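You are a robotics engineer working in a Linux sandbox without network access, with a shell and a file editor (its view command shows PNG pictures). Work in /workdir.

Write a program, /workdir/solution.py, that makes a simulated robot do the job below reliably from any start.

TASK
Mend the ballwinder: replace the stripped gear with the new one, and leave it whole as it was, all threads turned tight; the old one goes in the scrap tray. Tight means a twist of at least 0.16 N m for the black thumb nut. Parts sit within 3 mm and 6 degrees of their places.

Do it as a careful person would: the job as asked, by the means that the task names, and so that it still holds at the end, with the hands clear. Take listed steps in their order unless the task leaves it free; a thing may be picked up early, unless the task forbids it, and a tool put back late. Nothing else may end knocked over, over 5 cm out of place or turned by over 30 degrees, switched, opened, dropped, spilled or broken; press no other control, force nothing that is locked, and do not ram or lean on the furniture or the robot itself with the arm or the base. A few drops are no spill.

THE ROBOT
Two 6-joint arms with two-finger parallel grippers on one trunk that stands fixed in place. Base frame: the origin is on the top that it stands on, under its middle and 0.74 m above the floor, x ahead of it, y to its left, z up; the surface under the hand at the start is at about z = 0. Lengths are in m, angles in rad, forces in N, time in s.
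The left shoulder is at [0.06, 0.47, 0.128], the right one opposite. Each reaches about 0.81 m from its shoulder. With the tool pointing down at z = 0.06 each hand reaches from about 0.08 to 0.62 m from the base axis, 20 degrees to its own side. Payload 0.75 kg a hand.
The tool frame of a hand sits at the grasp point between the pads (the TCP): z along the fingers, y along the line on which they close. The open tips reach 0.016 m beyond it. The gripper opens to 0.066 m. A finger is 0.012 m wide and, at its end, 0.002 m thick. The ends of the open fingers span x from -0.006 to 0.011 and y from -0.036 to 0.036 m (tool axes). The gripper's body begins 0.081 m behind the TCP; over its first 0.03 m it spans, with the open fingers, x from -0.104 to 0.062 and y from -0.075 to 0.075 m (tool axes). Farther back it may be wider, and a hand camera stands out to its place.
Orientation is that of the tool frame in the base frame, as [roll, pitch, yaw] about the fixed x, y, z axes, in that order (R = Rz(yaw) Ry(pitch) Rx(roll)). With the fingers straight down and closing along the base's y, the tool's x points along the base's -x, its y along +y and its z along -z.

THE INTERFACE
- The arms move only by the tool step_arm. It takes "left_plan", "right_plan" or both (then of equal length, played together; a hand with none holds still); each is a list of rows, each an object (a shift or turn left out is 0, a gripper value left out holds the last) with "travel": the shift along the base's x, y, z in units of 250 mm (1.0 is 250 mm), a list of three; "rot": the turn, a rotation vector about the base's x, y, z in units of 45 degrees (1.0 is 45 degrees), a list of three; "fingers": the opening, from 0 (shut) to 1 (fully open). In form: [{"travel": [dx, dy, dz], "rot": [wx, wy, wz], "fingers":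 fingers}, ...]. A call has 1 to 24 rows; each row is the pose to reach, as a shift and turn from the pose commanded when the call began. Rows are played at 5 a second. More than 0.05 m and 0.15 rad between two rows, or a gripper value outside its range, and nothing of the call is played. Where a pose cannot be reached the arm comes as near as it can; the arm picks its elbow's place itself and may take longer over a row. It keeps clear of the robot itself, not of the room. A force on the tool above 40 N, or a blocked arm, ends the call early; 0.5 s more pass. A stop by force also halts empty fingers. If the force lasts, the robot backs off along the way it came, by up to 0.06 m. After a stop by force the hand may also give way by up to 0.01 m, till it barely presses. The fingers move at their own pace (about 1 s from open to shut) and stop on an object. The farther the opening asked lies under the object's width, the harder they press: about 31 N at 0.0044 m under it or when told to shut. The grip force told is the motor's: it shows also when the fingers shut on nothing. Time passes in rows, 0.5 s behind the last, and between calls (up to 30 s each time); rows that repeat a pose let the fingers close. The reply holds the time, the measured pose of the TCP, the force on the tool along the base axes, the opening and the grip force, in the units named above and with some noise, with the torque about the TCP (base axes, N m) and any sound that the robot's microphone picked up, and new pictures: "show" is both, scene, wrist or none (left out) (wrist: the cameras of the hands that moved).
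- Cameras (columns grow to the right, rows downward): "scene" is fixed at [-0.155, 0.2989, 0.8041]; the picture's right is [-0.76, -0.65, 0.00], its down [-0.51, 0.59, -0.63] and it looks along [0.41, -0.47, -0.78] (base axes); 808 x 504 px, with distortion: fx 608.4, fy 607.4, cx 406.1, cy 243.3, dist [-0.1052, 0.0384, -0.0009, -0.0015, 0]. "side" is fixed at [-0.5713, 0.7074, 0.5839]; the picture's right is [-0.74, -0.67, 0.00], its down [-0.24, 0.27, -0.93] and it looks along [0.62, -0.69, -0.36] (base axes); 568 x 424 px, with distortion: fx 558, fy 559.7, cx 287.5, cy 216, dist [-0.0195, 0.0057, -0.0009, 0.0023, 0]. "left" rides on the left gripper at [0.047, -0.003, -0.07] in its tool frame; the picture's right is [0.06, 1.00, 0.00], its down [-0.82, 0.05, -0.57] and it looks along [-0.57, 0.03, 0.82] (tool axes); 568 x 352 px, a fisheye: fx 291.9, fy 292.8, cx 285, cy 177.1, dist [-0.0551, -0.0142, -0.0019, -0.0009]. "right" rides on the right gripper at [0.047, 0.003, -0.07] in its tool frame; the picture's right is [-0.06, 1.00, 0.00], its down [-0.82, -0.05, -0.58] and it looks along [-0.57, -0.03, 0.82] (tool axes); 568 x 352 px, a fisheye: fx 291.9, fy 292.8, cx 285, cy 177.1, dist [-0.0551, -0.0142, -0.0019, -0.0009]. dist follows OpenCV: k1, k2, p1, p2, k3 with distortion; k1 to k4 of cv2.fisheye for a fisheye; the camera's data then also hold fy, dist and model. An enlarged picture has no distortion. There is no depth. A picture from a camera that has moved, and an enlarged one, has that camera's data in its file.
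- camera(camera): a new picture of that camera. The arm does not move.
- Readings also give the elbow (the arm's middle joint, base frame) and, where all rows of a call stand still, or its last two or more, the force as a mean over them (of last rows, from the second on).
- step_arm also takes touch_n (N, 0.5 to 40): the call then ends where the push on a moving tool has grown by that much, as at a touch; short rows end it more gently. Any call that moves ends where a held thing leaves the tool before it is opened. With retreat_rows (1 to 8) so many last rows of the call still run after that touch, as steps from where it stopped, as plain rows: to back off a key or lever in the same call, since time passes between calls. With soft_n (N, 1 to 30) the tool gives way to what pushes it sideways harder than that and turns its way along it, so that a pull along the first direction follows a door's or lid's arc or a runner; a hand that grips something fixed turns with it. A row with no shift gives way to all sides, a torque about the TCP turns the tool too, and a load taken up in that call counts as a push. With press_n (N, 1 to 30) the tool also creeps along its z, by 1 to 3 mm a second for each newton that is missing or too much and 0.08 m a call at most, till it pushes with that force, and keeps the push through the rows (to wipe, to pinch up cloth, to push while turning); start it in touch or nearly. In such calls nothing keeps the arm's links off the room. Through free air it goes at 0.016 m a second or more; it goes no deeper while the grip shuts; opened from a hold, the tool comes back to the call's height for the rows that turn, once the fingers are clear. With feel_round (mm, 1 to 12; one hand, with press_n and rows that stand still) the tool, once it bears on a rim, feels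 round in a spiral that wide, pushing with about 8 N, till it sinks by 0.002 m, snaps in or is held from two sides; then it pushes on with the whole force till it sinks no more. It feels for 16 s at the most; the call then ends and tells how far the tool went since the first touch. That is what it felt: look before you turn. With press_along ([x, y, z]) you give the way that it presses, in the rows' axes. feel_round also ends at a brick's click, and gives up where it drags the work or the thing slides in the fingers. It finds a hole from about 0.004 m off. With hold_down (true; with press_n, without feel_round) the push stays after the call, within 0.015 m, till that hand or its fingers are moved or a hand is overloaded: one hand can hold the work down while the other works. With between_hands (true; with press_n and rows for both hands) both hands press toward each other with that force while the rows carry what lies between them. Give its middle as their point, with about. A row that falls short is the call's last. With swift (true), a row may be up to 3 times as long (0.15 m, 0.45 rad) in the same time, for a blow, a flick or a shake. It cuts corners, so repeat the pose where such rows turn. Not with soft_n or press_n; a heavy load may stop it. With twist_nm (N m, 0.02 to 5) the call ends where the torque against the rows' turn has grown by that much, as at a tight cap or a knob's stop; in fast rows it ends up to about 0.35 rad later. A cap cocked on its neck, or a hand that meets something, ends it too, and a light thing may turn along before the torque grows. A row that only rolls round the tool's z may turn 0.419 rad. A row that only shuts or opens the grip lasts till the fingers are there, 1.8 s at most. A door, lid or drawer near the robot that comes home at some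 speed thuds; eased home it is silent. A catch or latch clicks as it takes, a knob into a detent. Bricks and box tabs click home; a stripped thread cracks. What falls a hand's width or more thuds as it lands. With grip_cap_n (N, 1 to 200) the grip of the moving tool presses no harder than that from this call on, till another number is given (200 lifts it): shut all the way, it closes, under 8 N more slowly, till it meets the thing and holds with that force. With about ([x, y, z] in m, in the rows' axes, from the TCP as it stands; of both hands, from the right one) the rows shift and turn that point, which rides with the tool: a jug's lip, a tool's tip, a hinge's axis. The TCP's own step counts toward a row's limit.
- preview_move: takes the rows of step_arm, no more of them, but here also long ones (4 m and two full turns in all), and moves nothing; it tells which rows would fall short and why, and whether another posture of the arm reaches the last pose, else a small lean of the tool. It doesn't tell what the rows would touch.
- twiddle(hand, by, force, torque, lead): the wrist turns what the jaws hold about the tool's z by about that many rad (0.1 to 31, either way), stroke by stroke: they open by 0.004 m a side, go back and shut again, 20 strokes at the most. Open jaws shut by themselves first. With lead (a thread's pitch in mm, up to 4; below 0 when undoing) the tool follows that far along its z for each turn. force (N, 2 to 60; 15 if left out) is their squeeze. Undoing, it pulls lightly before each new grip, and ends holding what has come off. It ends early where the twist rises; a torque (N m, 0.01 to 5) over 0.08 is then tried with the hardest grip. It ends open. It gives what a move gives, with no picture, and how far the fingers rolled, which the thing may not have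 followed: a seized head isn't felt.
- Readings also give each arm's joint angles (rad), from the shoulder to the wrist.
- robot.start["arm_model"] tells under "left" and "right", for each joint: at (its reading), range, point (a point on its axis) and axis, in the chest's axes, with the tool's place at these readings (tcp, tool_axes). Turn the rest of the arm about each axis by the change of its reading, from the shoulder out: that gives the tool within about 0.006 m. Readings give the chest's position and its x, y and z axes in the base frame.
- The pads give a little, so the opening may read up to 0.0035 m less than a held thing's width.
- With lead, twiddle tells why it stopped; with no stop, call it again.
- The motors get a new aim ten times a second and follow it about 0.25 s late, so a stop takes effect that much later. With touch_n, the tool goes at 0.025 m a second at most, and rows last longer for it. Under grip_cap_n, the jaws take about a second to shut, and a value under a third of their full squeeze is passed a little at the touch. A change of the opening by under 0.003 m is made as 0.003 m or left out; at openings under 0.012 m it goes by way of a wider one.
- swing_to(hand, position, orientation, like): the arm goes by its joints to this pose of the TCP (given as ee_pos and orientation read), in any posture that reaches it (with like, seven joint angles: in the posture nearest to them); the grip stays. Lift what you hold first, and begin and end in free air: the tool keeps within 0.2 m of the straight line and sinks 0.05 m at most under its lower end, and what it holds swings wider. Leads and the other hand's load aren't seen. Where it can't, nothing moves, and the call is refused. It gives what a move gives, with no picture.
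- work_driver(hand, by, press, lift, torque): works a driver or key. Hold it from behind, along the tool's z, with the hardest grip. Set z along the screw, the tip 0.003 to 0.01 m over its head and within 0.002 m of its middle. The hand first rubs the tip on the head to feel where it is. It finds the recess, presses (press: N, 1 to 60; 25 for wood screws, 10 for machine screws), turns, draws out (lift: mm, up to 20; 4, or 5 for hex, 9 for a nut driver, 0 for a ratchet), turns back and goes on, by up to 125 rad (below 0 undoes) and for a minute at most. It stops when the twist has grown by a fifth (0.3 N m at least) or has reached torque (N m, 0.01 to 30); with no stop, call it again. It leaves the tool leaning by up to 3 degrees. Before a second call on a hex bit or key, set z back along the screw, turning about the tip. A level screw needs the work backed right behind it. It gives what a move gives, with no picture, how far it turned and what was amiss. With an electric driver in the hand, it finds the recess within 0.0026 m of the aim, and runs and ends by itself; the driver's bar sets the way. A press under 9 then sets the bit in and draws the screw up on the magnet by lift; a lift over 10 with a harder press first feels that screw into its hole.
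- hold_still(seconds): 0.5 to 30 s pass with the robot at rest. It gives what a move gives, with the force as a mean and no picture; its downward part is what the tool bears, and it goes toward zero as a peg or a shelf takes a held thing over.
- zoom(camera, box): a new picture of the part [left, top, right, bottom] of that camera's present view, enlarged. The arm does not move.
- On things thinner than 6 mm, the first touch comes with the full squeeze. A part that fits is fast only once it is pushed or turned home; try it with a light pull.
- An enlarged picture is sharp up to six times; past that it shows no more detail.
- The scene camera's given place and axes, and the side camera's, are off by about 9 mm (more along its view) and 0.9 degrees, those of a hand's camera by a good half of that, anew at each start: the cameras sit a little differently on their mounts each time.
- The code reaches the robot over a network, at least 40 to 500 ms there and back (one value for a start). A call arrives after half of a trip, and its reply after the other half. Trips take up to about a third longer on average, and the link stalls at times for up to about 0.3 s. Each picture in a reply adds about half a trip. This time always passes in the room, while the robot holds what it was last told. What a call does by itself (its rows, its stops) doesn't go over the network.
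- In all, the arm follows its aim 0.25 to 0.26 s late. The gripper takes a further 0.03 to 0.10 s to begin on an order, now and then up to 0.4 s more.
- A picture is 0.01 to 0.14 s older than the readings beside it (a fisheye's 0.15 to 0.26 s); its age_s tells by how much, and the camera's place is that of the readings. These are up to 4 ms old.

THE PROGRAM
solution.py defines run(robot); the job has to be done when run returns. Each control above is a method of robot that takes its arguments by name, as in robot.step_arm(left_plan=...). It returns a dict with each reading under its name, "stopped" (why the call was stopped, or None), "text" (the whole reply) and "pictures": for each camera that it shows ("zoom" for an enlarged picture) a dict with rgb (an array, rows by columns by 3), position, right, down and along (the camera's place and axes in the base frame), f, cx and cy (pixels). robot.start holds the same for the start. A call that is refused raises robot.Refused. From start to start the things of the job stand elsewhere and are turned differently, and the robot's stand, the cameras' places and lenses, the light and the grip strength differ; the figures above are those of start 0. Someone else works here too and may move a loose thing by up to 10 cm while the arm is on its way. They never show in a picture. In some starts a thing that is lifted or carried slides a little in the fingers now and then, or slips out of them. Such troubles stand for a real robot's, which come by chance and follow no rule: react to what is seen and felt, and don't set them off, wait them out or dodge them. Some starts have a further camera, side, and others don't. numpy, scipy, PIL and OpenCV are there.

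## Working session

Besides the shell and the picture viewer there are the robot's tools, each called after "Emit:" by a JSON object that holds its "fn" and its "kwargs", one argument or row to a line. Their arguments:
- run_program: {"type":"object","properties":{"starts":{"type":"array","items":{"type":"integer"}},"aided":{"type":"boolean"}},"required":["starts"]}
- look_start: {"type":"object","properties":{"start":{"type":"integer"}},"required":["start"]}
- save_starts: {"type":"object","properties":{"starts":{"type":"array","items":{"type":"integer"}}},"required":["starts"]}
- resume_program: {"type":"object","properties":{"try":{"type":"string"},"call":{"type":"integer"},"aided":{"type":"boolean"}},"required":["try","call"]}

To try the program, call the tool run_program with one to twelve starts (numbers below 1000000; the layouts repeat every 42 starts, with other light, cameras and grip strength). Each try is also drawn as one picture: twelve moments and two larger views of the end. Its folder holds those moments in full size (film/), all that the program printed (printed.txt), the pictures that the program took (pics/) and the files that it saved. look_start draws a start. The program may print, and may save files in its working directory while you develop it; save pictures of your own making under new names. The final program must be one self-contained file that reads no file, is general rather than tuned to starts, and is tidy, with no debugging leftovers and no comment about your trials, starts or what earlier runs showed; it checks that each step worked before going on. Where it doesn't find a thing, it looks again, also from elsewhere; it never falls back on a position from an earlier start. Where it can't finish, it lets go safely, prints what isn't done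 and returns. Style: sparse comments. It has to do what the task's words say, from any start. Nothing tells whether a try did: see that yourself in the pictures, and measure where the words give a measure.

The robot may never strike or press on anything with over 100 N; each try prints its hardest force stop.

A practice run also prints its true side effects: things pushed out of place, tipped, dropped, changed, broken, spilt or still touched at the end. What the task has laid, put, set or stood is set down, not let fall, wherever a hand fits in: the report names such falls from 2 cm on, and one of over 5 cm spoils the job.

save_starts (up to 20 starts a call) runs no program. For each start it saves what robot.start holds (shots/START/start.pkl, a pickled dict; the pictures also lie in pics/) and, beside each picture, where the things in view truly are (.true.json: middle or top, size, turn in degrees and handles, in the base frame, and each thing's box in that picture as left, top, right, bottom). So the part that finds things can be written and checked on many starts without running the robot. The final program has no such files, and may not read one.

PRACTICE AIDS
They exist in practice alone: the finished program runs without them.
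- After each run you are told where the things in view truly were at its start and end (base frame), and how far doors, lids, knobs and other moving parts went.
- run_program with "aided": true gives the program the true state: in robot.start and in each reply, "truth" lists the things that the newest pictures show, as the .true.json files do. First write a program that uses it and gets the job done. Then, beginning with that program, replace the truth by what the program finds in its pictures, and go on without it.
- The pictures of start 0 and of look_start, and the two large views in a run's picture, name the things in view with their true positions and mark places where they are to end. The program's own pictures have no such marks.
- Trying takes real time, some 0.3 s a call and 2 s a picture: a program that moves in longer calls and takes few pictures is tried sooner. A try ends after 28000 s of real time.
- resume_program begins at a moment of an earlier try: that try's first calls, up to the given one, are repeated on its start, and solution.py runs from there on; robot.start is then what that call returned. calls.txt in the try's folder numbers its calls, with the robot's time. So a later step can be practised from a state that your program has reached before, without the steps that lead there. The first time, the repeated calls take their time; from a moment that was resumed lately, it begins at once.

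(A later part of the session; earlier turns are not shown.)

```bash
cd /workdir && python3 dev/build.py && cp solution.py dev/built_061.py && wc -l solution.py && cat dev/tilts.py && cat dev/tr.sh
```

```text
unused globals set()
1894 lines; longest 120
1893 solution.py
import glob,re,sys
for r in sorted(sum((glob.glob(f'/workdir/runs/{a}*') for a in sys.argv[1:]),[])):
    seq={};step=0;body=0
    for ln in open(r+'/trace.txt'):
        body+="robot's body" in ln
        if m:=re.search(r'===== (\d+) ',ln): step=int(m[1])
        if m:=re.match(r'\d+ DROP (.*?) \[',ln): seq.setdefault(m[1],[]).append('D')
        if m:=re.match(r'(\d+) locate (.*?) \[.*True true-est \[(.*)\] tilt (\S+)',ln):
            s=seq.setdefault(m[2],[]);t=int(float(m[4]))
            if not s or s[-1]=='D' or abs(s[-1]-t)>12: s.append(t)
            else: s[-1]=t
    print(r[14:],step,'body',body,*['| %s: %s'%(k.replace('nut by the ','nut-'),' '.join(map(str,v))) for k,v in seq.items() if len(v)>1 or v[0]>3])
#!/bin/bash
# usage: tr.sh RUN from to [grep -v pattern]
awk -v a=$2 -v b=$3 '$2=="====="{k=$3} k>=a&&k<=b' /workdir/runs/$1/trace.txt | grep -vE "${4:-^$}" | sed 's/nut by the crank/nutA/;s/nut by the cone/nutB/;s/-0\.0/0/g;s/\b0\.0\b/0/g;s/\b0\././g'
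```

```bash
cd /workdir && cat runs/060_start231/printed.txt | head -40; echo ------; cat runs/060_start262/printed.txt | head -40; echo; grep -n -i "stop" runs/060_start262/calls.txt | grep -iv "touch" | head -20
```

```text
Setback: there was no room round the bridge.
ALL DONE
real 2084
------
ALL DONE
real 1986
```

```bash
cd /workdir && cat src/f_job.py
```

```text
from e_bench import *  # BUILD


# ---------------------------------------------------------------- taking, carrying and setting down

SLANT = 43 * DEG
HOLD = 22
SEARCH = np.array([(0, 0), (0, 0), (-1, 0), (1, 0), (0, 0.9), (0, -0.9), (-1.9, 0), (1.9, 0),
                   (-1, 1.4), (1, -1.4), (-1, -1.4), (1, 1.4)]) * MM


def tool_at(p, yaw):
    return down(p, yaw) @ pose((-PAD, 0, -TIP))


def leaning(T, lean):
    return T @ pose((PAD, 0, TIP), (0, lean, 0)) @ pose((-PAD, 0, -TIP))


def handle_grip(part, T, lean, turn=0.0):
    """Tool pose for a part that has fallen over, leaning in from the side of its top."""
    return down(apply(T, part.handle), np.arctan2(T[1, 2], T[0, 2]) + turn, -lean) @ pose((-PAD, 0, 5 * MM - TIP))


class Handler(Bench):
    def leeway(self, part):
        yaw = 4 if part is self.bridge else 7
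        if part.parent is None:
            return sigmas([7, 7, 2], [*[0.5 if part.parked and part is not self.crank else 3] * 2, yaw])
        if part.parent is not self.winder:
            return sigmas([3, 0.5, 3], [1.2, 5, yaw])
        if part in (self.cone, self.crank):
            return sigmas(1, [1.5, 1.5, yaw])
        return sigmas([0.4, 0.4, 1], [0.7, 0.7, 0.4 if part is self.bridge else yaw])

    def height(self, part):
        """How far the part is above its seat."""
        return part.pose[2, 3] - part.home[2, 3]

    def grips(self, part, headings):
        """Sets of tool poses by which the part can be taken as it lies, the better sets first."""
        T, tilt = part.pose, tilt_of(part.pose)
        if tilt > FALLEN:
            turns = np.arange(0, 360, 15 if tilt > 160 * DEG else 180) * DEG
            yield [handle_grip(part, T, SLANT, turn) for turn in (turns if len(turns) > 2 else [0])]
            tools = [handle_grip(part, T, 0, turn) for turn in turns]
        else:
            frame = T @ pose((0, 0, part.tips))
            if tilt < 7 * DEG:
                frame = flat(*frame[:3, 3], yaw_of(T))
            tools = [frame @ tool_at((0, 0, 0), h * DEG) for h in headings or part.headings or range(0, 360, 15)]
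            yield [U for U in tools if abs(U[2, 1]) < 0.15] or tools
        yield tools
        for lean in (20 * DEG, 40 * DEG) if not part.parent else ():
            yield [leaning(U, way * lean) for U in tools for way in (-1, 1)]

    def reach_for(self, hand, part, headings=None):
        """Bring the open fingers round a part; where the best grip balked last time, by the next best."""
        self.work, opening = part, min(part.width + 20 * MM, OPEN)
        for tools in list(self.grips(part, headings))[part.balked:]:
            index, room = self.roomiest(hand, tools, opening, part)
            if room > 0:
                break
        if room < -3 * MM and not part.parent:
            self.drag(hand, part)
        tool, grip = tools[index], inv(part.pose) @ tools[index]
        at = lambda height: raised(moved(tool, gap(tool, part.pose @ grip) * (1, 1, 1, 0, 0, 1)), height)
        over = min(part.top - tool[2, 3] + TIP, 24 * MM) + 8 * MM
        if not self.cone.parent and part is not self.cone and tool[2, 3] + over < 0.09:
            if norm(self.cone.centre - part.centre) < 0.2 and tool[2, 2] < -0.97:
                self.travel(hand, at(0.12 - tool[2, 3]), opening)
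                self.sight_work(hand, part)
        self.travel(hand, at(over + 0.025), opening)
        for height, across, tries in ((over, 2, 2), (0, 1.5, 2), (0, 0.8, 5)):
            self.sight_work(hand, part)
            hand.settle(at(height), across * MM, 2 * across * MM, 1.2 * across * DEG, tries, touch_n=18)
            if hand.blocked and norm(gap(hand.pose, at(height))[:3]) > 6 * MM:
                break
        trace(self, "hand", hand, "round")  # DEV
        if norm(gap(hand.pose, at(0))[:3]) > 6 * MM:
            part.balked = not part.balked
            if self.setbacks > 1 and not self.footprint([self.base], 0)[cell_of(part.centre)]:
                self.back_off()
                self.drag(hand, part)
            part.lost = not part.fast
            raise Trouble(f"the fingers can't get round the {part.name}")

    def set_tips_on(self, hand, spot):
        """Bring the shut fingertips down on spot()."""
        self.make_room(hand)
        self.travel(hand, raised(spot(), 0.03), 0.03)
        (self.look_at_winder if self.footprint([self.base], 0)[cell_of(spot()[:3, 3])] else self.look)(hand)
        hand.shut()
        hand.settle(raised(spot(), 0.008), 1.5 * MM, 3 * MM, 2 * DEG, 4, touch_n=18)
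        hand.go(raised(spot(), -1 * MM), 0.02, touch_n=20)

    def drag(self, hand, part):
        """Draw a part that can't be gripped where it lies toward freer table, with the fingertips on top of it."""
        crown = np.r_[apply(part.pose, part.handle)[:2], part.top]
        tools = [leaning(tool_at(crown, yaw * DEG), lean) for yaw in range(0, 360, 30) for lean in (-0.6, 0, 0.6)]
        index, room = self.roomiest(hand, [raised(T, 0.01) for T in tools], 0.03, part)
        if room > 0:
            self.set_tips_on(hand, lambda: tools[index])
            hand.press(9)
            ball, posts = np.array([[*part.centre[:2], -0.1, 0]]), self.posts(hand, part)
            way = max((pose(0.045 * T[:3, 0]) for T in spins(16)), key=lambda T: clearance(T, ball, posts))
            hand.go(way @ hand.pose, 0.03)
        part.lost = True
        raise Trouble(f"there was no room round the {part.name}")

    def sight_work(self, hand, part):
        sight = self.look_at_winder(hand) if part.parent else self.look(hand)
        part.lost = not (self.track(sight, part) or part.fast)
        for thing in (part, self.cone):
            if thing.lost:
                raise Trouble(f"the {thing.name} isn't where it was")

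    def track(self, sight, part):
        return self.locate(sight, part, self.leeway(part)) or self.locate(sight, part, 3 * self.leeway(part), 0.52)

    def check_grip(self, part):
        """See how a part just picked up sits in the fingers; the bridge may have been mistaken end for end."""
        sight, held = self.look(part.parent), part.local
        for turn in spins(2) if part is self.bridge else ():
            part.local = held @ turn
            if self.locate(sight, part, 3 * self.leeway(part), 0.64):
                return
        part.local = held
        self.track(sight, part)
        self.check_face(sight, part)

    def grip(self, hand, part, force=200):
        hand.shut(force)
        trace(self, "hand", hand, "shut")  # DEV
        if abs(hand.opening - part.width) > 5 * MM:
            part.lost = True
            raise Trouble(f"the fingers missed the {part.name}")

    def take(self, hand, part):
        point = part.handle if tilt_of(part.pose) > FALLEN else (0, 0, part.tips)
        part.place(part.pose, hand)
        part.local[1, 3] -= apply(part.local, point)[1]
        hand.held, part.parked, part.balked = part, False, False

    def draw_up(self, hand, part, holder=None):
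        """Lift the gripped part off its pins or the table; a firm pull needs a holder on the winder."""
        start, was = hand.pose, (part.pose, part.parent)
        way = part.entry - self.height(part) + 4 * MM if part.parent else 0
        self.take(hand, part)
        for _ in range(25):
            miss = gap(hand.pose, start)
            trace(self, "hand", hand, "up")  # DEV
            if -miss[2] >= way or -hand.force[2] > (35 if holder else 14):
                break
            if holder and -miss[2] < 5 * MM:
                holder.press(np.clip(6 - hand.force[2], HOLD, 33))
                hand.push(-4)
            else:
                hand.go(moved(hand.pose, np.r_[miss[:2] / 2, 3.5 * MM, miss[3:] / 4]))
        if way and (-miss[2] < way or -hand.force[2] > 9):
            hand.held = None
            part.place(*was)
            hand.ease()
            raise Trouble(f"the {part.name} won't come off")
        hand.go(raised(hand.pose, 0.012 if way else 0.02), 0.05)
        part.fast = False

    def pick_up(self, part):
        hand = self.hand_for(part)
        self.make_room(hand)
        across = [(yaw_of(self.winder.pose) - yaw_of(part.pose)) / DEG + turn for turn in (0, 180)]
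        self.reach_for(hand, part, across if part.parent and part in (self.old, self.new) else None)
        self.grip(hand, part)
        self.draw_up(hand, part)

    def hand_for(self, part):
        goal = self.tray.pose if part is self.old else self.winder.pose @ part.home
        return min(self.hands, key=lambda hand: max(hand.reach(part.pose), hand.reach(goal)))

    def carry(self, part, places, over):
        """Bring the held part above the roomiest of the places(), and give that one in the same form."""
        hand = part.parent
        index, _ = self.roomiest(hand, [T @ inv(part.local) for T in places()], part.width + 12 * MM)
        self.travel(hand, raised(places()[index] @ inv(part.local), over))
        return lambda: places()[index]

    def lower(self, part, place, floor, gate=0):
        """Sink in steps, keeping over the place, till the part rests on something or reaches the floor given.

        Just above the gate it waits till it is well in line.
        """
        hand, heights, waits = part.parent, [], 0
        for _ in range(45):
            miss = gap(part.pose, place())
            height = -miss[2]
            trace(self, "  sink", fg(-miss), f(hand.force))  # DEV
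            waiting = 0 < gate and 1.2 * MM < height - gate < 4.5 * MM and norm(miss[:2]) > 0.55 * MM and waits < 6
            waits += waiting
            heights += [] if waiting else [height]
            if height < floor or hand.force[2] > TOUCH or (len(heights) > 5 and heights[-6] - height < 1.5 * MM):
                break
            step = 0 if waiting else np.clip(min(abs(height - gate), height) / 2, 1.5 * MM, 3 * MM)
            hand.go(moved(part.pose, np.r_[np.clip(0.6 * miss[:2], -MM, MM), -step, 0.3 * miss[3:]]) @ inv(part.local))

    def release(self, hand, part, parent):
        part.place(part.pose, parent)
        hand.held = None
        hand.ease()
        hand.open(part.width + 12 * MM)
        part.lost = not (self.track(self.look(hand), part) or part.fast)
        hand.go(raised(hand.pose, part.top - hand.pose[2, 3] + TIP + 0.015), 0.06)
        self.work = None

    def parking(self, part):
        """The places for a held part, as a function; one that had fallen over is stood up as far as the grip allows."""
        hand, up = part.parent, part.local[:3, 2]
        if part is self.old and not self.tray.lost and up[2] < -0.45:
            return lambda: [flat(*self.tray.pose[:2, 3], 4 * MM) @ turn for turn in spins(24)]
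        if part is self.crank and up[2] < -0.45 and self.setbacks < 3:  # its arm rests on an end of the base
            taken = self.footprint([p for p in self.others(part) if not p.parent], 0.03)
            ends = [flat(151 * MM * end, 33 * MM * side, 0, -end * np.pi / 2) for end in (-1, 1) for side in (-1, 1)]
            ends = [T for T in ends if not taken[cell_of((self.winder.pose @ T)[:3, 3])]
                    and hand.reach(self.winder.pose @ T) < hand.reach(self.winder.pose)]
            if ends:
                return lambda: [self.winder.pose @ T for T in ends]
        rest = min((down((0, 0, 0), 0, lean) @ part.local for lean in (50 * DEG, -SLANT)), key=tilt_of)
        if up[2] < -0.45:
            rest = np.eye(4)
        elif hand.pose[2, 2] < -0.9 and (part in (self.cone, self.crank) or tilt_of(rest) > 105 * DEG):
            rest = part.pose
        grips = [inv(rest) @ handle_grip(part, rest, SLANT)] if tilt_of(rest) > 60 * DEG else []
        T = self.free_place(hand, part, [turn @ part.lying(rest) for turn in spins(24)], *grips)
        return lambda: [T]

    def put_down(self, part):
        hand = part.parent
        self.check_grip(part)
        place = self.carry(part, self.parking(part), 0.04)
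        sight, into_tray = self.look(hand), self.in_tray(place())
        doubt = 10 * MM if self.track(sight, part) and self.setbacks < 3 else 22 * MM
        if into_tray:
            self.track(sight, self.tray)
            trace(self, "tray share %.2f" % sight.share("blue", self.tray, self.tray.pose, [part]))  # DEV
            self.tray.lost = sight.share("blue", self.tray, self.tray.pose, [part]) < 0.55
            if self.tray.lost:
                raise Trouble("the tray isn't where it was")
        hand.settle(raised(place() @ inv(part.local), 0.016), 2 * MM, 3 * MM, 2 * DEG, 3)
        self.lower(part, place, -7 * MM)
        if gap(place(), part.pose)[2] > doubt:
            self.bare &= ~self.footprint([part], 0.01)
            self.tray.lost |= into_tray
            raise Trouble(f"something is in the way under the {part.name}")
        part.parked = tilt_of(place()) < DEG and hand.pose[2, 2] < -0.9
        self.release(hand, part, None)
        part.lost |= not part.parked

    def in_tray(self, T):
        offset = apply(inv(self.tray.pose) @ T, self.old.middle)
        return not self.tray.lost and (abs(offset) < (0.05, 0.035, 0.025)).all()

    def astray(self, part):
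        """Whether a loose part has fallen over, lies on something or is in the hands' way."""
        if part.parent or part.parked or part is self.tray or (part is self.old and self.in_tray(part.pose)):
            return False
        crowded = self.footprint(self.others(part), 0.055 if part is self.cone else 0)[cell_of(part.centre)]
        room = self.roomiest(self.hand_for(part), next(self.grips(part, None)), part.width + 20 * MM, part)[1]
        return crowded or room <= 0 or tilt_of(part.pose) > (30 if part is self.crank else 8) * DEG

    def take_stock(self):
        """Find what has gone from its place, and set it down in good order."""
        if self.base.lost:
            self.find_winder()
        self.miss(next(self.fixed_sights()), self.parts)
        for part in self.parts:
            if part.lost and part.local is not None:
                self.find(part)
        for part in self.others():
            for _ in range(3):
                if not self.astray(part):
                    break
                self.pick_up(part)
                self.put_down(part)
                if part.lost:
                    self.find(part)
            part.parked = tilt_of(part.pose) < FALLEN

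    def back_off(self):
        for hand in sorted(self.hands, key=lambda h: bool(h.held)):
            if hand.held:
                hand.ease()
                self.put_down(hand.held)
            elif hand.pose[2, 3] < 0.18:
                hand.ease()
                hand.open(hand.opening + 12 * MM)
                hand.go(raised(hand.pose, 0.04), 0.06)
            self.rest(hand)
        self.work = None

    def let_go(self):
        """Leave the work safe: set down what is held, where it is if need be, and draw back."""
        try:
            self.back_off()
        except self.mishaps:
            for hand in self.hands:
                if hand.held:
                    hand.held = None
                    hand.go(raised(hand.pose, TIP - hand.pose[2, 3]), touch_n=TOUCH)
                hand.open(hand.opening + 12 * MM)
                hand.go(raised(hand.pose, max(0.2 - hand.pose[2, 3], 0)))

    def attempt(self, step):
        for self.setbacks in range(12):
            try:
                if self.setbacks:
                    self.back_off()
                return step()
            except self.mishaps as error:
                print(f"Setback: {error}.")
                trace(self, "SETBACK", error)  # DEV
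        raise Trouble("too many setbacks")


# ---------------------------------------------------------------- the job

THREAD = 6 * MM
TIGHT = 0.3


class Job(Handler):
    def steps(self):
        first, second = self.nuts
        return [("survey the table", self.begin),
                ("take off the cone", lambda: self.remove(self.cone, self.pull_cone)),
                ("take off the nut by the cone", lambda: self.remove(second, self.unscrew)),
                ("take off the crank", lambda: self.remove(self.crank, self.pull_crank)),
                ("take off the nut by the crank", lambda: self.remove(first, self.unscrew)),
                ("take off the bridge", lambda: self.remove(self.bridge, self.pick_up)),
                ("scrap the stripped gear", self.scrap),
                ("fit the new gear", lambda: self.refit(self.new, self.let_seat)),
                ("fit the bridge", lambda: self.refit(self.bridge, self.let_seat)),
                ("tighten the nut by the crank", lambda: self.refit(first, self.screw_down)),
                ("tighten the nut by the cone", lambda: self.refit(second, self.screw_down)),
                ("fit the crank", lambda: self.refit(self.crank, self.press_home)),
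                ("fit the cone", lambda: self.refit(self.cone, self.press_home)),
                ("move the hands clear", self.finish)]

    def begin(self):
        self.survey()
        self.near, self.far = sorted(self.hands, key=lambda h: h.reach(self.nuts[0].pose) - h.reach(self.nuts[1].pose))
        self.outward = np.sign(self.winder.pose[0, 1])

    def finish(self):
        self.make_room()
        self.scrap()
        self.make_room()

    def remove(self, part, loosen):
        self.take_stock()
        if part.parent:
            (loosen if part.fast else self.pick_up)(part)
            self.put_down(part)

    def scrap(self):
        self.take_stock()
        if not self.in_tray(self.old.pose):
            self.pick_up(self.old)
            self.put_down(self.old)
        if self.old.lost or not self.in_tray(self.old.pose):
            raise Trouble("the stripped gear isn't seen in the tray")

    def refit(self, part, fasten):
        self.take_stock()
        if not (part.fast or self.seated(part, THREAD + 2.5 * MM if part in self.nuts else 3 * MM)):
            if tilt_of(part.pose) < FALLEN:
                self.pick_up(part)
                self.check_grip(part)
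            if tilt_of(part.pose) >= FALLEN:
                raise Trouble(f"the {part.name} isn't the right way up")
        fasten(part.parent if part.parent in self.hands else self.hand_for(part), part)
        if not self.seated(part, 3 * MM):
            raise Trouble(f"the {part.name} isn't seen on its seat")
        part.fast = True

    def seated(self, part, height):
        if part.parent is not self.winder or part.lost:
            return False
        turn = wrap(yaw_of(part.local), 2 * np.pi / len(part.headings)) if part.headings else 0
        return self.height(part) < height and max(tilt_of(part.pose), abs(turn)) < 5 * DEG

    def pull_against(self, hand, part, headings, holder, spot, facing, lean):
        """Pull a part off its shaft while the other hand holds the winder down."""
        tips = pose(np.array(spot) * MM, (0, lean * DEG, 0)) @ tool_at((0, 0, 0), facing * self.outward * DEG)
        self.set_tips_on(holder, lambda: self.winder.pose @ tips)
        self.reach_for(hand, part, headings)
        self.grip(hand, part)
        holder.press(HOLD)
        trace(self, "hand", holder, "push")  # DEV
        self.draw_up(hand, part, holder)
        holder.ease()
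        holder.go(raised(holder.pose, 0.025), 0.06)
        self.rest(holder)

    def pull_cone(self, cone):
        heading = 45 * self.outward - yaw_of(cone.local) / DEG
        self.pull_against(self.far, cone, [heading], self.near, (-47, 0, 70), 150, -28)

    def pull_crank(self, crank):
        self.pull_against(self.near, crank, None, self.far, (66, 0, 45), 30, 28)

    def roll_range(self, hand, nut, now=0.0):
        """The widest range of the wrist's roll that is free at the nut's stud, holding the roll now if it can."""
        p = apply(self.winder.pose @ nut.home, (0, 0, nut.tips))
        rolls, balls = np.arange(-2.8, 2.81, 0.1), hand.balls(0.034)[:HAND]
        posts = np.r_[BODY, self.leaflet + (0, 0, 0, 0.015)]
        room = [min(clearance(tool_at(p, hand.bearing(p) + roll), balls, posts), 5 * MM) for roll in rolls]
        return max((min(room[i:j + 1]) / MM + b - a - 0.01 * abs(a + b) - 3 * abs(now - np.clip(now, a, b)), a, b)
                   for i, a in enumerate(rolls) for j, b in enumerate(rolls) if i + 13 < j < i + 44)[1:]

    def reach_for_nut(self, hand, nut):
        """Bring the fingers round a nut on its stud, setting it there first if they hold it."""
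        p = apply(self.winder.pose, nut.home[:3, 3])
        yaw = hand.bearing(p) + np.clip(0, *self.roll_range(hand, nut))
        if hand.held:
            self.thread_on(nut, nut.entry, 0, 2.3, yaw - heading(self.winder.pose @ inv(nut.local)))
            nut.place(raised(self.winder.pose @ nut.home, THREAD), self.winder)
            hand.held = None
        else:
            self.make_room(hand)
            self.reach_for(hand, nut, [(yaw - yaw_of(nut.pose)) / DEG])
        hand.relax()

    def keep_up(self, hand, nut):
        """Lift the open fingertips where they have sunk to the bridge."""
        sunk = nut.home[2, 3] + TIP + 2 * MM - hand.pose[2, 3]
        if sunk > 0:
            hand.settle(raised(hand.pose, sunk + 3 * MM), 3 * MM, 2.5 * MM, 3 * DEG, 4)

    def wind_back(self, hand, nut, way, short=0):
        """Open round the nut, roll the wrist back and centre the fingers again; gives the turn then free that way."""
        free = lambda: np.array(self.roll_range(hand, nut, hand.roll(hand.pose)))[::way] - hand.roll(hand.pose)
        turn = free()[0] + way * short
        hand.ease()
        hand.open(nut.width + 11 * MM)
        self.keep_up(hand, nut)
        hand.spin(np.linspace(0, turn, int(abs(turn) / 0.44) + 2)[1:], nut.centre)
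        self.locate(self.look_at_winder(hand), nut, sigmas([0.2, 0.2, 1.5], 0.3))
        nut.local = raised(nut.home, max(self.height(nut), 0))
        reply, centred = hand.reply, tool_at(apply(nut.pose, (0, 0, nut.tips)), heading(hand.pose))
        if norm(gap(hand.pose, centred)[:2]) > 12 * MM:
            raise Trouble(f"the fingers have left the {nut.name}")
        self.keep_up(hand, nut)
        hand.settle(centred, 1.1 * MM, 2 * MM, 1 * DEG, 7)
        if hand.reply is not reply:
            hand.relax()
            self.keep_up(hand, nut)
        trace(self, "hand", hand, "wound h=%.1f" % (self.height(nut) / MM))  # DEV
        return free()[1]

    def stroke(self, hand, nut, turn, force, **options):
        """Turn the nut once. A loose nut follows a hand that drifts up, and isn't let go up there."""
        self.grip(hand, nut, force)
        start = hand.pose
        free = hand.spin(np.linspace(0, turn, 11)[1:], nut.centre, **options)
        trace(self, "drift", f(gap(start, hand.pose)[:3] / MM), "nut", f((apply(hand.pose @ inv(start), nut.centre) - nut.centre) / MM), "spring", f(hand.spring[:3] / MM), "W", f(self.winder.pose[:2, 3] / MM))  # DEV
        for _ in range(3 if self.height(nut) > THREAD - 1 * MM else 0):
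            rise = gap(start, hand.pose)[2]
            if rise > 4.5 * MM:
                nut.local = raised(nut.local, rise)
                self.grip(hand, nut)
                self.draw_up(hand, nut)
                raise Trouble(f"the {nut.name} came off its stud")
            if rise > 2 * MM and hand.force[2] < 5:
                hand.go(raised(hand.pose, -2 * MM))
        return free

    def unscrew(self, nut):
        """Undo the nut by its thread's length and till it is seen to rise no more, and lift it off."""
        hand = self.hand_for(nut)
        self.reach_for_nut(hand, nut)
        self.stroke(hand, nut, min(self.wind_back(hand, nut, 1), 1), 200)
        undone, marks = max(self.height(nut) - 1.5 * MM, 0), []
        while undone < 2.5 * THREAD and len(marks) < 60:
            turn, height = self.wind_back(hand, nut, 1), self.height(nut)
            marks.append((undone, height))
            rose = height - np.interp(undone - 0.68 * MM, *np.transpose(marks), left=-MM) > 0.34 * MM
            if undone > THREAD and height > THREAD - 0.8 * MM and not rose:
                self.grip(hand, nut)
                return self.draw_up(hand, nut)
            self.stroke(hand, nut, turn, 15 if rose else 200)
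            undone += turn * LEAD
        raise Trouble(f"the {nut.name} won't come off")

    def pin_offset(self, sight, part, radius):
        """How far the tip of the part's pin is off its drawn place."""
        tip = Part("pin", "pale", Shape(0.4).ring(0, radius).solid(disc(-1, 0, radius)))
        drawn = raised(self.winder.pose @ part.home, part.entry)
        score, T = sight.match(tip, drawn, sigmas([0.8, 0.8, 0.05], 0.01), [part])
        trace(self, "pin", f(apply(inv(drawn), T[:3, 3]) / MM), "%.2f" % score)  # DEV
        return gap(drawn, T)[:2] * (score > 0.55)

    def thread_on(self, part, gate, depth, pin=None, yaw=None):
        """Lower the held part over its pins, trying a little aside where it lands on them."""
        hand, turns = part.parent, spins(1 if part.headings else 24) if yaw is None else [flat(0, 0, 0, yaw)]
        seat = self.carry(part, lambda: [self.winder.pose @ part.home @ turn for turn in turns],
                          part.entry + (0.045 if pin else 0.022))
        middle = self.pin_offset(self.look_at_winder(hand), part, pin) if pin else 0
        for offset in (SEARCH + (part.lead, 0)) @ flat(0, 0, 0, -heading(hand.pose))[:2, :2]:
            aim = lambda: flat(*middle + offset) @ seat()
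            for height, across in ((part.entry + 12 * MM, 1.5), (gate + 8 * MM, 0.8)):
                self.track(self.look_at_winder(hand), part)
                hand.settle(raised(aim(), height) @ inv(part.local), across * MM, 2.5 * MM, across * 0.6 * DEG, 4)
            self.lower(part, aim, depth, gate)
            self.track(self.look(hand), part)
            trace(self, "LANDED", fg(gap(seat(), part.pose)))  # DEV
            entered = gate - self.height(part) > (6 if part in (self.cone, self.crank) else 3) * MM
            if entered and (part is not self.bridge or abs(part.pose[2, 0]) < 1.2 * DEG):
                return seat
            hand.ease()
            hand.go(raised(hand.pose, 0.016), 0.03)
        raise Trouble(f"the {part.name} won't go on")

    def let_seat(self, hand, part):
        if hand.held:
            gate = 18 * MM if part is self.bridge else part.entry
            self.lower(part, self.thread_on(part, gate, gate - 5 * MM), -3 * MM)
            self.track(self.look(hand), part)
            self.release(hand, part, self.winder)

    def screw_down(self, hand, nut):
        self.reach_for_nut(hand, nut)
        nut.fast, free, proofs, driven = True, True, 0, 0
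        while driven < 2.5 * THREAD:
            turn = self.wind_back(hand, nut, -1, 0.8 * proofs)
            driven += max(-turn, 1) * LEAD
            free &= self.height(nut) + turn * LEAD > 1.2 * MM
            if free:
                free = self.stroke(hand, nut, turn, 12, twist_nm=0.2)
            else:
                proofs = proofs + 1 if self.twist_tight(hand, nut, hand.roll(hand.pose) + turn) else 0
            if proofs == 2:
                self.release(hand, nut, self.winder)
                if self.seated(nut, 3 * MM):
                    return
                self.unscrew(nut)
                break
        raise Trouble(f"the {nut.name} won't screw down tight")

    def twist_tight(self, hand, nut, low):
        """Turn slowly with the full grip; true once the nut resists with the twist wanted."""
        self.grip(hand, nut)
        free = True
        for _ in range(14):
            left = hand.roll(hand.pose) - low
            if left < 0.05:
                break
            turn = min(left, 2.2 if free else 0.06)
            stop = {"twist_nm": 0.2} if free else {}
            free &= hand.spin(np.linspace(0, -turn, int(turn / 0.1) + 2)[1:], nut.centre, **stop)
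            trace(self, "hand", hand, "twist")  # DEV
            if hand.torque[2] > TIGHT:
                hand.spin([0.02], nut.centre)
                return True
        return False

    def press_home(self, hand, part):
        """Press till the part snaps in: by the grip, or failing that with the fingertips on top of it."""
        hand.snapped = False
        if hand.held:
            self.thread_on(part, part.entry, -3 * MM, 3.5 if part is self.crank else None)
            hand.press(28, till_snap=True)
            trace(self, "hand", hand, "SNAP %s h=%.1f" % (hand.snapped, self.height(part) / MM))  # DEV
            part.fast = hand.snapped
            hand.ease()
            self.track(self.look(hand), part)
            self.release(hand, part, self.winder)
        if not (hand.snapped or part.lost):
            crown = (0, 0, part.corners[np.hypot(*part.corners[:, :2].T) < 0.015, 2].max())
            tools = [tool_at(crown, yaw * DEG) for yaw in range(0, 360, 15)]
            self.make_room(hand)
            index, _ = self.roomiest(hand, [raised(part.pose @ T, 0.015) for T in tools], 0.03)
            self.set_tips_on(hand, lambda: flat(*part.pose[:3, 3], yaw_of(part.pose)) @ tools[index])
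            hand.press(36, till_snap=True)
            trace(self, "hand", hand, "TIPS SNAP %s" % hand.snapped)  # DEV
            hand.ease()
            hand.go(raised(hand.pose, 0.03), 0.06)
            hand.open(0.04)
            self.track(self.look_at_winder(hand), part)
            part.fast |= hand.snapped


def run(robot):
    job = Job(robot)
    steps = job.steps()
    for done, (_, step) in enumerate(steps):
        try:
            job.attempt(step)
        except Trouble:
            print("Not done: " + "; ".join(name for name, _ in steps[done:]) + ".")
            return job.let_go()
    print("The ballwinder is mended and the stripped gear is in the scrap tray.")
```

```bash
cd /workdir && grep -n -B14 -A10 "SETBACK" runs/060_start231/trace.txt | cut -c1-220 | head -70
```

```text
117-242 look l [-0.1 -0.1 -0.1 -0.0 0.0 -0.0] [0.1 0.1 -0.0] 0.78
118-242 locate nut by the cone [-0.4 0.3 0.2 -0.1 -0.2 0.0] 0.90 0.89 True true-est [-0.4 -0.4 -0.4] tilt 0
119-244 hand wound h=6.1 l tip [100.8 -0.5 54.4] ax [0.2 0.1] roll -1.1 F [0.6 -5.8 0.7] Tz -0.02 op 33.6
120-245 hand shut l tip [101.1 -1.2 53.6] ax [0.0 0.2] roll -1.1 F [0.4 -3.7 0.2] Tz -0.02 op 22.2
121-245 hand up l tip [101.1 -1.2 53.6] ax [0.0 0.2] roll -1.1 F [0.4 -3.7 0.2] Tz -0.02 op 22.2
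122-246 hand up l tip [101.5 -0.9 55.7] ax [-0.0 0.1] roll -1.1 F [0.8 -3.5 -4.3] Tz -0.01 op 22.2
123-247 hand up l tip [101.4 -0.9 58.1] ax [-0.1 0.2] roll -1.1 F [0.9 -4.4 -5.8] Tz 0.00 op 22.2
124-248 hand up l tip [103.3 -0.7 62.3] ax [-0.1 0.5] roll -1.1 F [0.0 -0.5 -2.9] Tz -0.01 op 22.2
125-249 hand up l tip [103.0 -0.8 66.3] ax [-0.1 0.6] roll -1.1 F [-0.2 -0.8 -3.2] Tz 0.02 op 22.2
126-253 look l [-0.1 -0.1 -0.2 0.0 0.1 0.0] [0.1 0.0 -0.0] 0.68
127-253 locate nut by the cone [-0.2 0.1 -0.4 0.3 -0.0 0.2] 0.90 0.93 True true-est [-0 0 0.1] tilt 1
128-253 place nut by the cone [216.0 8.0] 165 31
129-253 route left [216.3 7.3 58.9] roll 0.0 lack 0 z [95.5 78.9]
130-254 DROP nut by the cone [102.0 -49.6 81.4]
131:255 SETBACK the nut by the cone slipped out of the fingers
132-257 route left [210.0 380.0 260.0] roll -0.2 lack 0 z [141.9 260.0]
133-260 route left [148.9 67.1 125.0] roll 0.0 lack 0 z [261.4 125.0]
134-265 look l [0.6 -0.0 1.1 0.0 -0.1 0.1] [-0.4 -0.5 -0.0] 0.77
135-265 spot nut by the cone [48.5 15.9 -69.3 58.8 93.9 -102.7] tilt 90 1.22 0.80 true-est [-0.9 0.6 -0.4] tilt 90
136-265 spot nut by the cone [48.6 15.9 -69.3 59.6 93.7 -103.1] tilt 90 1.11 0.80 true-est [-0.9 0.6 -0.4] tilt 90
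137-265 spot nut by the cone [48.4 16.0 -69.3 57.7 94.1 -102.0] tilt 90 1.13 0.78 true-est [-1 0.6 -0.4] tilt 90
138-265 locate nut by the cone [-0.0 0.2 -15.4 -0.2 -0.0 0.0] 0.18 0.00 False true-est [9.7 -96 -27.9] tilt 90
139-265 route left [199.9 43.4 72.4] roll 0.0 lack 0 z [132.4 132.4]
140-270 look l [1.0 -0.7 0.1 0.2 -0.0 -0.0] [-0.3 -0.4 0.1] 0.81
141-270 spot nut by the cone [-0.3 0.1 0.5 0.5 -0.1 0.2] tilt 91 1.11 0.89 true-est [-1.3 0.8 -0.9] tilt 90
--
290-521 look r [-0.1 0.1 -0.1 0.0 0.0 0.0] [0.1 -0.0 0.0] 0.84
291-521 locate nut by the crank [-0.1 0.1 -0.0 -0.0 -0.0 0.0] 0.90 0.95 True true-est [-0.1 0.9 -0.9] tilt 0
292-523 hand wound h=6.6 r tip [-99.5 0.5 55.3] ax [-0.1 -0.1] roll -2.1 F [0.7 2.1 -0.3] Tz 0.04 op 34.2
293-524 hand shut r tip [-99.6 0.3 55.4] ax [-0.1 -0.1] roll -2.1 F [1.2 -1.8 0.0] Tz 0.02 op 23.6
294-524 hand up r tip [-99.6 0.3 55.4] ax [-0.1 -0.1] roll -2.1 F [1.2 -1.8 0.0] Tz 0.02 op 23.6
295-525 hand up r tip [-100.0 0.6 58.6] ax [-0.1 -0.2] roll -2.1 F [0.6 1.6 -3.7] Tz 0.00 op 23.6
296-526 hand up r tip [-100.6 0.4 61.7] ax [-0.0 -0.2] roll -2.1 F [0.4 0.4 -4.0] Tz -0.02 op 23.6
297-527 hand up r tip [-100.5 0.4 65.8] ax [-0.1 -0.2] roll -2.1 F [0.7 1.4 -3.9] Tz 0.01 op 23.6
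298-531 look r [0.1 -0.2 0.3 0.0 -0.0 0.0] [-0.1 0.5 -0.0] 0.82
299-531 locate nut by the crank [-0.4 0.3 0.7 0.2 0.3 0.1] 0.94 0.94 True true-est [0.1 0.5 -1.4] tilt 0
300-531 place nut by the crank [144.0 -272.0] -165 32
301-531 route right [145.0 -269.9 59.2] roll -0.0 lack 0 z [99.2 99.2]
302-532 DROP nut by the crank [-162.5 -30.2 86.4]
303-533 !! step_arm heard: thud
304:533 SETBACK the nut by the crank slipped out of the fingers
305-535 route right [210.0 -380.0 260.0] roll 0.2 lack 0 z [144.6 260.0]
306-538 route right [150.3 -324.0 125.0] roll 0.7 lack 0 z [259.7 125.0]
307-543 look r [-0.9 -0.4 -1.2 0.0 -0.2 0.2] [0.6 -0.6 0.0] 0.75
308-543 spot nut by the crank [0.5 -1.7 -85.9 1.7 -5.8 172.0] tilt 0 1.25 0.96 true-est [0.3 0.7 0.4] tilt 0
309-543 spot nut by the crank [0.4 0.1 -71.2 -12.2 178.0 6.1] tilt 180 1.24 0.56 true-est [-1.5 0.6 0.3] tilt 0
310-543 spot nut by the crank [4.5 6.6 -73.8 -10.3 -119.1 110.1] tilt 89 1.15 0.45 true-est [-1.1 2.3 -4.5] tilt 0
311-543 locate nut by the crank [-0.0 -0.1 -9.4 0.1 -0.0 -0.0] 0.25 0.96 False true-est [-63.9 -29 -37.9] tilt 0
312-543 route right [131.8 -291.1 67.6] roll 0.0 lack 0 z [122.1 67.6]
313-548 look r [-0.1 -1.2 0.3 -0.1 0.2 -0.0] [-0.1 0.3 0.0] 0.76
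314-548 spot nut by the crank [-0.1 -1.4 0.4 0.0 0.1 0.0] tilt 0 1.11 0.92 true-est [2.1 0.6 -0] tilt 0
--
442-726 route right [232.1 -132.7 55.0] roll 0.2 lack 0 z [261.0 55.0]
443-731 look r [0.1 0.0 0.0 -0.0 -0.1 -0.0] [0.0 0.0 0.0] 0.61 0.56
444-731 locate bridge [-0.1 0.4 -0.1 0.0 -0.0 -0.0] 1.04 0.90 True true-est [1.3 2.3 0.4] tilt 0
445-736 look r [0.3 0.1 -0.1 0.0 -0.0 -0.0] [-0.2 0.0 -0.0] 0.63
446-736 locate bridge [0.1 0.0 0.1 -0.1 0.0 -0.0] 0.99 0.90 True true-est [1.3 2.6 0.3] tilt 0
447-740 look r no winder
448-740 locate bridge [-0.0 -0.0 -0.1 0.0 -0.0 0.0] 0.95 0.90 True true-est [1.4 2.6 0.4] tilt 0
449-742 hand round r tip [-35.3 -118.1 0.8] ax [0.1 0.2] roll 0.2 F [-0.1 0.2 9.8] Tz -0.03 op 47.5
450-743 hand shut r tip [-34.5 -114.7 0.5] ax [-0.1 0.2] roll 0.2 F [-3.3 -1.3 7.5] Tz -0.04 op 27.4
451-743 hand up r tip [-34.5 -114.7 0.5] ax [-0.1 0.2] roll 0.2 F [-3.3 -1.3 7.5] Tz -0.04 op 27.4
452-747 look r [0.2 0.2 -0.0 -0.0 -0.1 -0.0] [-0.1 -0.1 -0.0] 0.66
453-747 locate bridge [-0.0 -0.5 0.2 0.8 -0.4 -0.1] 0.87 0.90 True true-est [0.7 2 -0.3] tilt 1
454-747 route right [112.9 -94.2 101.6] roll 0.1 lack 0 z [52.9 101.6]
455-748 !! step_arm stopped in row 5 (right hand): the held thing left the tool=
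456:748 SETBACK the bridge slipped out of the fingers
457-750 route right [210.0 -380.0 260.0] roll 0.2 lack 0 z [134.6 260.0]
458-753 route right [129.9 -162.9 125.0] roll 0.0 lack 0 z [264.1 125.0]
459-758 look r [-0.4 1.0 0.4 -0.1 -0.1 0.1] [0.6 -0.5 0.1] 0.71
```

```bash
cd /workdir && grep -n -i -E "force|STOP" runs/060_start262/trace.txt | cut -c1-220 | head -20; head -5 runs/060_start262/calls.txt | cut -c1-300
```

```text
39:71 !! step_arm stopped in row 1 (left hand): the force on the tool passed its limit at 40 N (the readings are from after the stop)=
775:1224 !! step_arm stopped in row 4 (left hand): the torque grew by the amount asked=
782:1236 !! step_arm stopped in row 3 (left hand): the torque grew by the amount asked=
919:1466 !! step_arm stopped in row 9 (right hand): the torque grew by the amount asked=
927:1478 !! step_arm stopped in row 3 (right hand): the torque grew by the amount asked=
1 3.1 s step_arm
2 6.2 s step_arm
3 7.3 s hold_still
4 7.5 s camera
5 7.7 s zoom
```

```bash
cd /workdir && sed -n 18,50p runs/060_start262/trace.txt | cut -c1-200; echo; sed -n 456,520p runs/060_start231/trace.txt | cut -c1-200
```

```text
39 look l [1.7 0.3 0.2 -0.6 -0.5 0.1] [0.5 -1.0 -0.2] 0.88
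42 route right [146.1 0.7 187.6] roll -2.2 lack 0 z [260.5 187.6]
47 look r [2.5 1.3 -3.0 0.9 0.1 0.3] [0.9 2.2 0.2] 0.87
47 locate cone [0.2 0.0 -0.4 -0.7 -0.5 0.0] 0.76 0.97 True true-est [0.5 0.2 0.4] tilt 0
51 look r [0.1 0.0 -0.1 0.1 0.1 0.0] [0.1 0.3 -0.0] 0.85
51 locate cone [0.0 -0.2 -0.3 0.1 0.0 0.0] 0.78 0.97 True true-est [0.3 0.2 0.7] tilt 0
55 look r [0.0 0.1 -0.4 0.1 0.1 -0.0] [0.1 0.3 0.0] 0.82
55 locate cone [0.1 -0.0 -0.3 0.1 0.1 0.0] 0.82 0.96 True true-est [0.1 0 1] tilt 0
55 hand round r tip [40.7 -0.5 113.4] ax [0.0 0.0] roll -2.2 F [1.1 2.6 2.2] Tz -0.01 op 46.1
56 hand shut r tip [40.9 -0.2 112.6] ax [0.1 0.0] roll -2.2 F [-0.7 -3.5 2.3] Tz 0.04 op 25.6
57 hand push l tip [-45.5 -0.2 72.5] ax [0.1 -27.7] roll 2.4 F [-3.1 6.5 19.9] Tz -0.02 op 0.0
57 hand up r tip [40.9 -0.2 112.6] ax [0.1 0.0] roll -2.2 F [-0.7 -3.5 2.3] Tz 0.04 op 25.6
58 hand up r tip [40.9 -0.2 112.6] ax [0.1 0.0] roll -2.2 F [0.1 -0.5 3.0] Tz 0.00 op 25.6
59 hand up r tip [40.9 -0.4 112.6] ax [-0.0 -0.1] roll -2.2 F [-1.2 -3.6 -1.7] Tz 0.01 op 25.6
60 hand up r tip [40.7 -0.2 113.1] ax [0.1 -0.0] roll -2.2 F [-0.2 0.5 -1.4] Tz -0.02 op 25.6
61 hand up r tip [40.5 -0.5 113.5] ax [0.0 -0.0] roll -2.2 F [1.0 2.0 -7.4] Tz -0.03 op 25.9
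62 hand up r tip [40.4 -0.5 113.5] ax [0.1 0.0] roll -2.2 F [-1.4 -4.8 -11.9] Tz 0.02 op 25.9
63 hand up r tip [40.3 -0.6 113.5] ax [0.1 0.0] roll -2.2 F [-1.1 -8.4 -21.0] Tz 0.02 op 25.9
67 !! step_arm heard: pop
67 hand up r tip [36.1 -0.5 125.6] ax [0.4 1.7] roll -2.2 F [-0.4 -0.8 -3.7] Tz 0.01 op 25.9
68 hand up r tip [35.1 -0.2 136.2] ax [0.7 2.2] roll -2.2 F [-0.3 0.0 -4.4] Tz 0.01 op 25.9
71 !! step_arm stopped in row 1 (left hand): the force on the tool passed its limit at 40 N (the readings are from after the stop)=
72 route left [210.0 380.0 260.0] roll -0.2 lack 0 z [109.1 260.0]
77 look r [0.1 0.2 0.5 0.0 0.1 0.1] [-0.1 0.2 -0.1] 0.83
77 locate cone [1.4 -4.4 -0.8 -3.5 -1.0 -4.1] 0.81 0.95 True true-est [0.1 -0.4 0.8] tilt 2
77 place cone [72.0 -224.0] 45 40
77 route right [72.2 -220.6 121.2] roll 0.1 lack 0 z [169.5 141.2]
82 look r [-0.2 0.0 -0.8 -0.2 0.1 0.4] [0.8 0.7 0.2] 0.61 0.51
82 locate cone [-0.0 0.1 -0.1 -0.0 -0.0 -0.2] 0.74 0.97 True true-est [-0.4 -0.4 -0.6] tilt 1
83   sink [-0.5 2.1 17.9 0.2 0.0 0.2] [0.7 0.5 3.4]
84   sink [-0.2 1.0 14.5 0.1 -0.0 0.2] [-0.3 0.7 2.5]
85   sink [-0.2 0.4 11.2 0.2 -0.0 0.3] [0.1 0.4 2.1]
86   sink [0.2 0.6 8.0 0.2 -0.0 0.1] [-1.1 0.8 3.2]

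748 SETBACK the bridge slipped out of the fingers
750 route right [210.0 -380.0 260.0] roll 0.2 lack 0 z [134.6 260.0]
753 route right [129.9 -162.9 125.0] roll 0.0 lack 0 z [264.1 125.0]
758 look r [-0.4 1.0 0.4 -0.1 -0.1 0.1] [0.6 -0.5 0.1] 0.71
758 spot bridge [35.9 -7.4 -80.5 -0.7 2.0 4.4] tilt 2 1.07 0.86 true-est [-0.4 0.3 -0.2] tilt 0
758 spot bridge [35.9 -7.4 -80.5 -0.7 2.0 4.4] tilt 2 1.05 0.86 true-est [-0.4 0.3 -0.2] tilt 0
758 spot bridge [35.9 -7.4 -80.5 -0.7 2.0 4.4] tilt 2 1.02 0.86 true-est [-0.4 0.3 -0.2] tilt 0
758 locate bridge [-0.0 -1.3 -7.5 0.2 0.0 -0.9] 0.22 0.25 False true-est [-9.7 -66 -34.5] tilt 0
758 route right [198.6 -132.7 63.2] roll 1.1 lack 0 z [121.1 63.2]
763 look r [0.1 0.8 -0.1 -0.2 -0.2 0.0] [-0.1 -0.3 -0.1] 0.69
763 spot bridge [1.4 -0.1 -0.1 0.1 -2.5 -0.1] tilt 1 1.01 0.82 true-est [-0.7 1.7 -0.1] tilt 0
763 spot bridge [0.9 0.4 -1.0 0.4 -1.4 -0.2] tilt 0 0.99 0.80 true-est [-1.2 1.3 0.9] tilt 0
763 spot bridge [1.4 -0.1 -0.0 0.1 -2.6 -0.0] tilt 1 0.92 0.82 true-est [-0.7 1.7 -0.1] tilt 0
763 locate bridge [0.0 -0.1 -9.2 -0.3 0.2 0.0] 0.39 0.35 False true-est [-11 -66 -32.8] tilt 0
763 route right [192.1 -109.4 48.5] roll -1.2 lack 0 z [60.2 48.5]
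768 look r [-0.2 0.6 -0.9 0.0 0.2 -0.0] [-0.0 -0.4 -0.0] 0.76
772 SETBACK there was no room round the bridge
777 route right [210.0 -380.0 260.0] roll 0.2 lack 0 z [52.7 260.0]
780 route right [161.1 -168.7 125.0] roll 0.0 lack 0 z [262.6 125.0]
785 look r [-0.5 -0.2 -0.4 0.1 -0.3 -0.0] [0.3 0.1 0.1] 0.81
785 spot bridge [30.9 3.4 -0.8 0.1 1.1 2.7] tilt 0 1.30 0.86 true-est [-0.3 0.4 0.7] tilt 0
785 spot bridge [30.9 3.4 -0.8 0.1 1.1 2.7] tilt 0 1.29 0.86 true-est [-0.3 0.4 0.7] tilt 0
785 spot bridge [30.9 3.4 -0.8 0.1 1.1 2.7] tilt 0 1.27 0.86 true-est [-0.3 0.4 0.7] tilt 0
785 locate bridge [-1.1 -0.1 4.1 0.2 -0.2 1.9] 0.21 0.12 False true-est [-6.9 -99.1 -46.1] tilt 0
785 route right [200.4 -133.7 62.3] roll 0.0 lack 0 z [122.3 62.3]
790 look r [0.1 0.0 -0.0 -0.0 -0.1 0.0] [-0.0 0.0 -0.0] 0.65
790 spot bridge [0.3 -0.1 -0.0 0.1 0.1 0.1] tilt 0 1.27 0.81 true-est [-0.2 0.7 0.7] tilt 0
790 spot bridge [0.3 -0.1 -0.0 0.1 0.1 0.1] tilt 0 1.27 0.81 true-est [-0.2 0.7 0.7] tilt 0
790 spot bridge [0.3 -0.1 -0.0 0.1 0.0 0.1] tilt 0 1.04 0.81 true-est [-0.2 0.7 0.7] tilt 0
790 locate bridge [-0.0 0.0 2.6 -0.1 0.0 -0.1] 0.47 0.22 False true-est [-7 -98 -44.6] tilt 0
790 route right [212.0 -103.7 54.7] roll 0.5 lack 0 z [61.0 54.7]
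795 look r [0.4 -0.3 -0.0 -0.0 0.1 0.0] [-0.1 0.1 0.0] 0.81
795 locate bridge [0.6 -0.2 -0.2 0.1 0.0 -0.1] 1.04 0.91 True true-est [0.1 1.4 0.9] tilt 0
799 look r [0.1 -0.2 0.0 -0.0 -0.0 0.0] [-0.0 0.1 0.0] 0.83
799 locate bridge [0.1 -0.3 0.3 -0.1 -0.0 0.0] 1.01 0.90 True true-est [0.6 1.5 0.6] tilt 0
803 look r [0.1 -0.1 0.1 0.0 -0.0 0.1] [-0.0 0.1 -0.1] 0.80
803 locate bridge [0.0 -0.1 0.1 -0.1 -0.0 0.0] 0.98 0.89 True true-est [0.7 1.6 0.5] tilt 0
803 hand round r tip [-7.6 -99.4 0.3] ax [-0.1 -0.2] roll 0.5 F [-0.7 -1.2 12.9] Tz -0.05 op 46.8
804 hand shut r tip [-7.3 -98.1 0.3] ax [-0.1 -0.1] roll 0.5 F [-0.8 -0.7 10.8] Tz -0.03 op 27.4
804 hand up r tip [-7.3 -98.1 0.3] ax [-0.1 -0.1] roll 0.5 F [-0.8 -0.7 10.8] Tz -0.03 op 27.4
808 look r [0.0 -0.0 0.0 -0.0 0.0 -0.1] [-0.0 0.0 0.1] 0.58 0.54
808 locate bridge [0.1 0.1 0.2 0.7 -0.2 0.0] 0.89 0.89 True true-est [1.2 1.9 -0] tilt 0
808 route right [113.4 -95.8 101.5] roll 0.1 lack 0 z [52.5 101.5]
813 look r [-0.3 -0.2 0.8 -0.0 0.0 0.0] [0.1 0.3 -0.1] 0.96
813 locate bridge [-0.0 0.1 -0.0 -0.1 -0.0 -0.0] 0.89 0.93 True true-est [0.2 -0.2 -0.2] tilt 0
819 look r [0.0 -0.2 0.1 0.0 0.0 -0.0] [-0.1 0.2 0.0] 0.97
819 locate bridge [-0.0 0.0 -0.0 -0.0 0.1 0.0] 0.82 0.94 True true-est [0.5 0.1 0.5] tilt 1
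821   sink [-0.0 -0.0 25.3 -0.3 0.1 0.3] [0.5 2.3 -0.2]
822   sink [0.3 -1.3 20.6 -0.3 -0.0 0.2] [-0.1 -0.5 1.3]
823   sink [-0.6 -0.3 19.4 -0.3 -0.0 0.2] [0.5 -0.5 0.4]
824   sink [-0.3 0.2 19.6 -0.1 -0.1 0.2] [1.0 1.3 0.7]
825   sink [-0.5 -0.4 17.1 0.1 -0.1 0.2] [0.7 1.0 2.3]
826   sink [-0.5 0.2 15.6 0.1 -0.1 0.2] [0.0 0.0 1.1]
827   sink [-0.3 -0.5 13.0 0.1 -0.1 0.1] [-0.2 -0.6 1.0]
828   sink [-0.7 -0.2 10.0 0.1 -0.1 0.1] [-0.2 0.3 1.8]
831 look r [0.1 -0.0 -0.2 0.1 0.1 -0.0] [-0.1 0.0 0.0] 0.85
831 locate bridge [0.0 -0.5 0.3 0.0 0.1 -0.0] 0.81 0.96 True true-est [1.3 0.5 0.1] tilt 0
831 LANDED [-0.5 -1.3 9.9 0.2 0.0 0.0]
831   sink [-0.5 -1.3 9.9 0.2 0.0 0.0] [0.3 0.3 2.3]
832   sink [-0.1 -0.6 6.5 0.2 0.1 0.0] [0.0 -1.7 3.0]
833   sink [-0.0 -0.6 2.5 0.2 0.1 0.0] [0.6 0.0 2.2]
834   sink [-0.2 -0.7 0.5 -0.0 0.1 0.0] [0.0 -0.9 1.4]
835   sink [-0.1 -0.5 0.0 0.1 0.1 0.0] [0.0 -1.5 5.0]
836   sink [-0.1 -0.5 0.0 0.1 0.1 0.0] [-1.7 -5.9 11.0]
839 look r [-0.0 0.4 -0.3 -0.2 0.0 0.0] [0.1 -0.5 -0.0] 0.92
```

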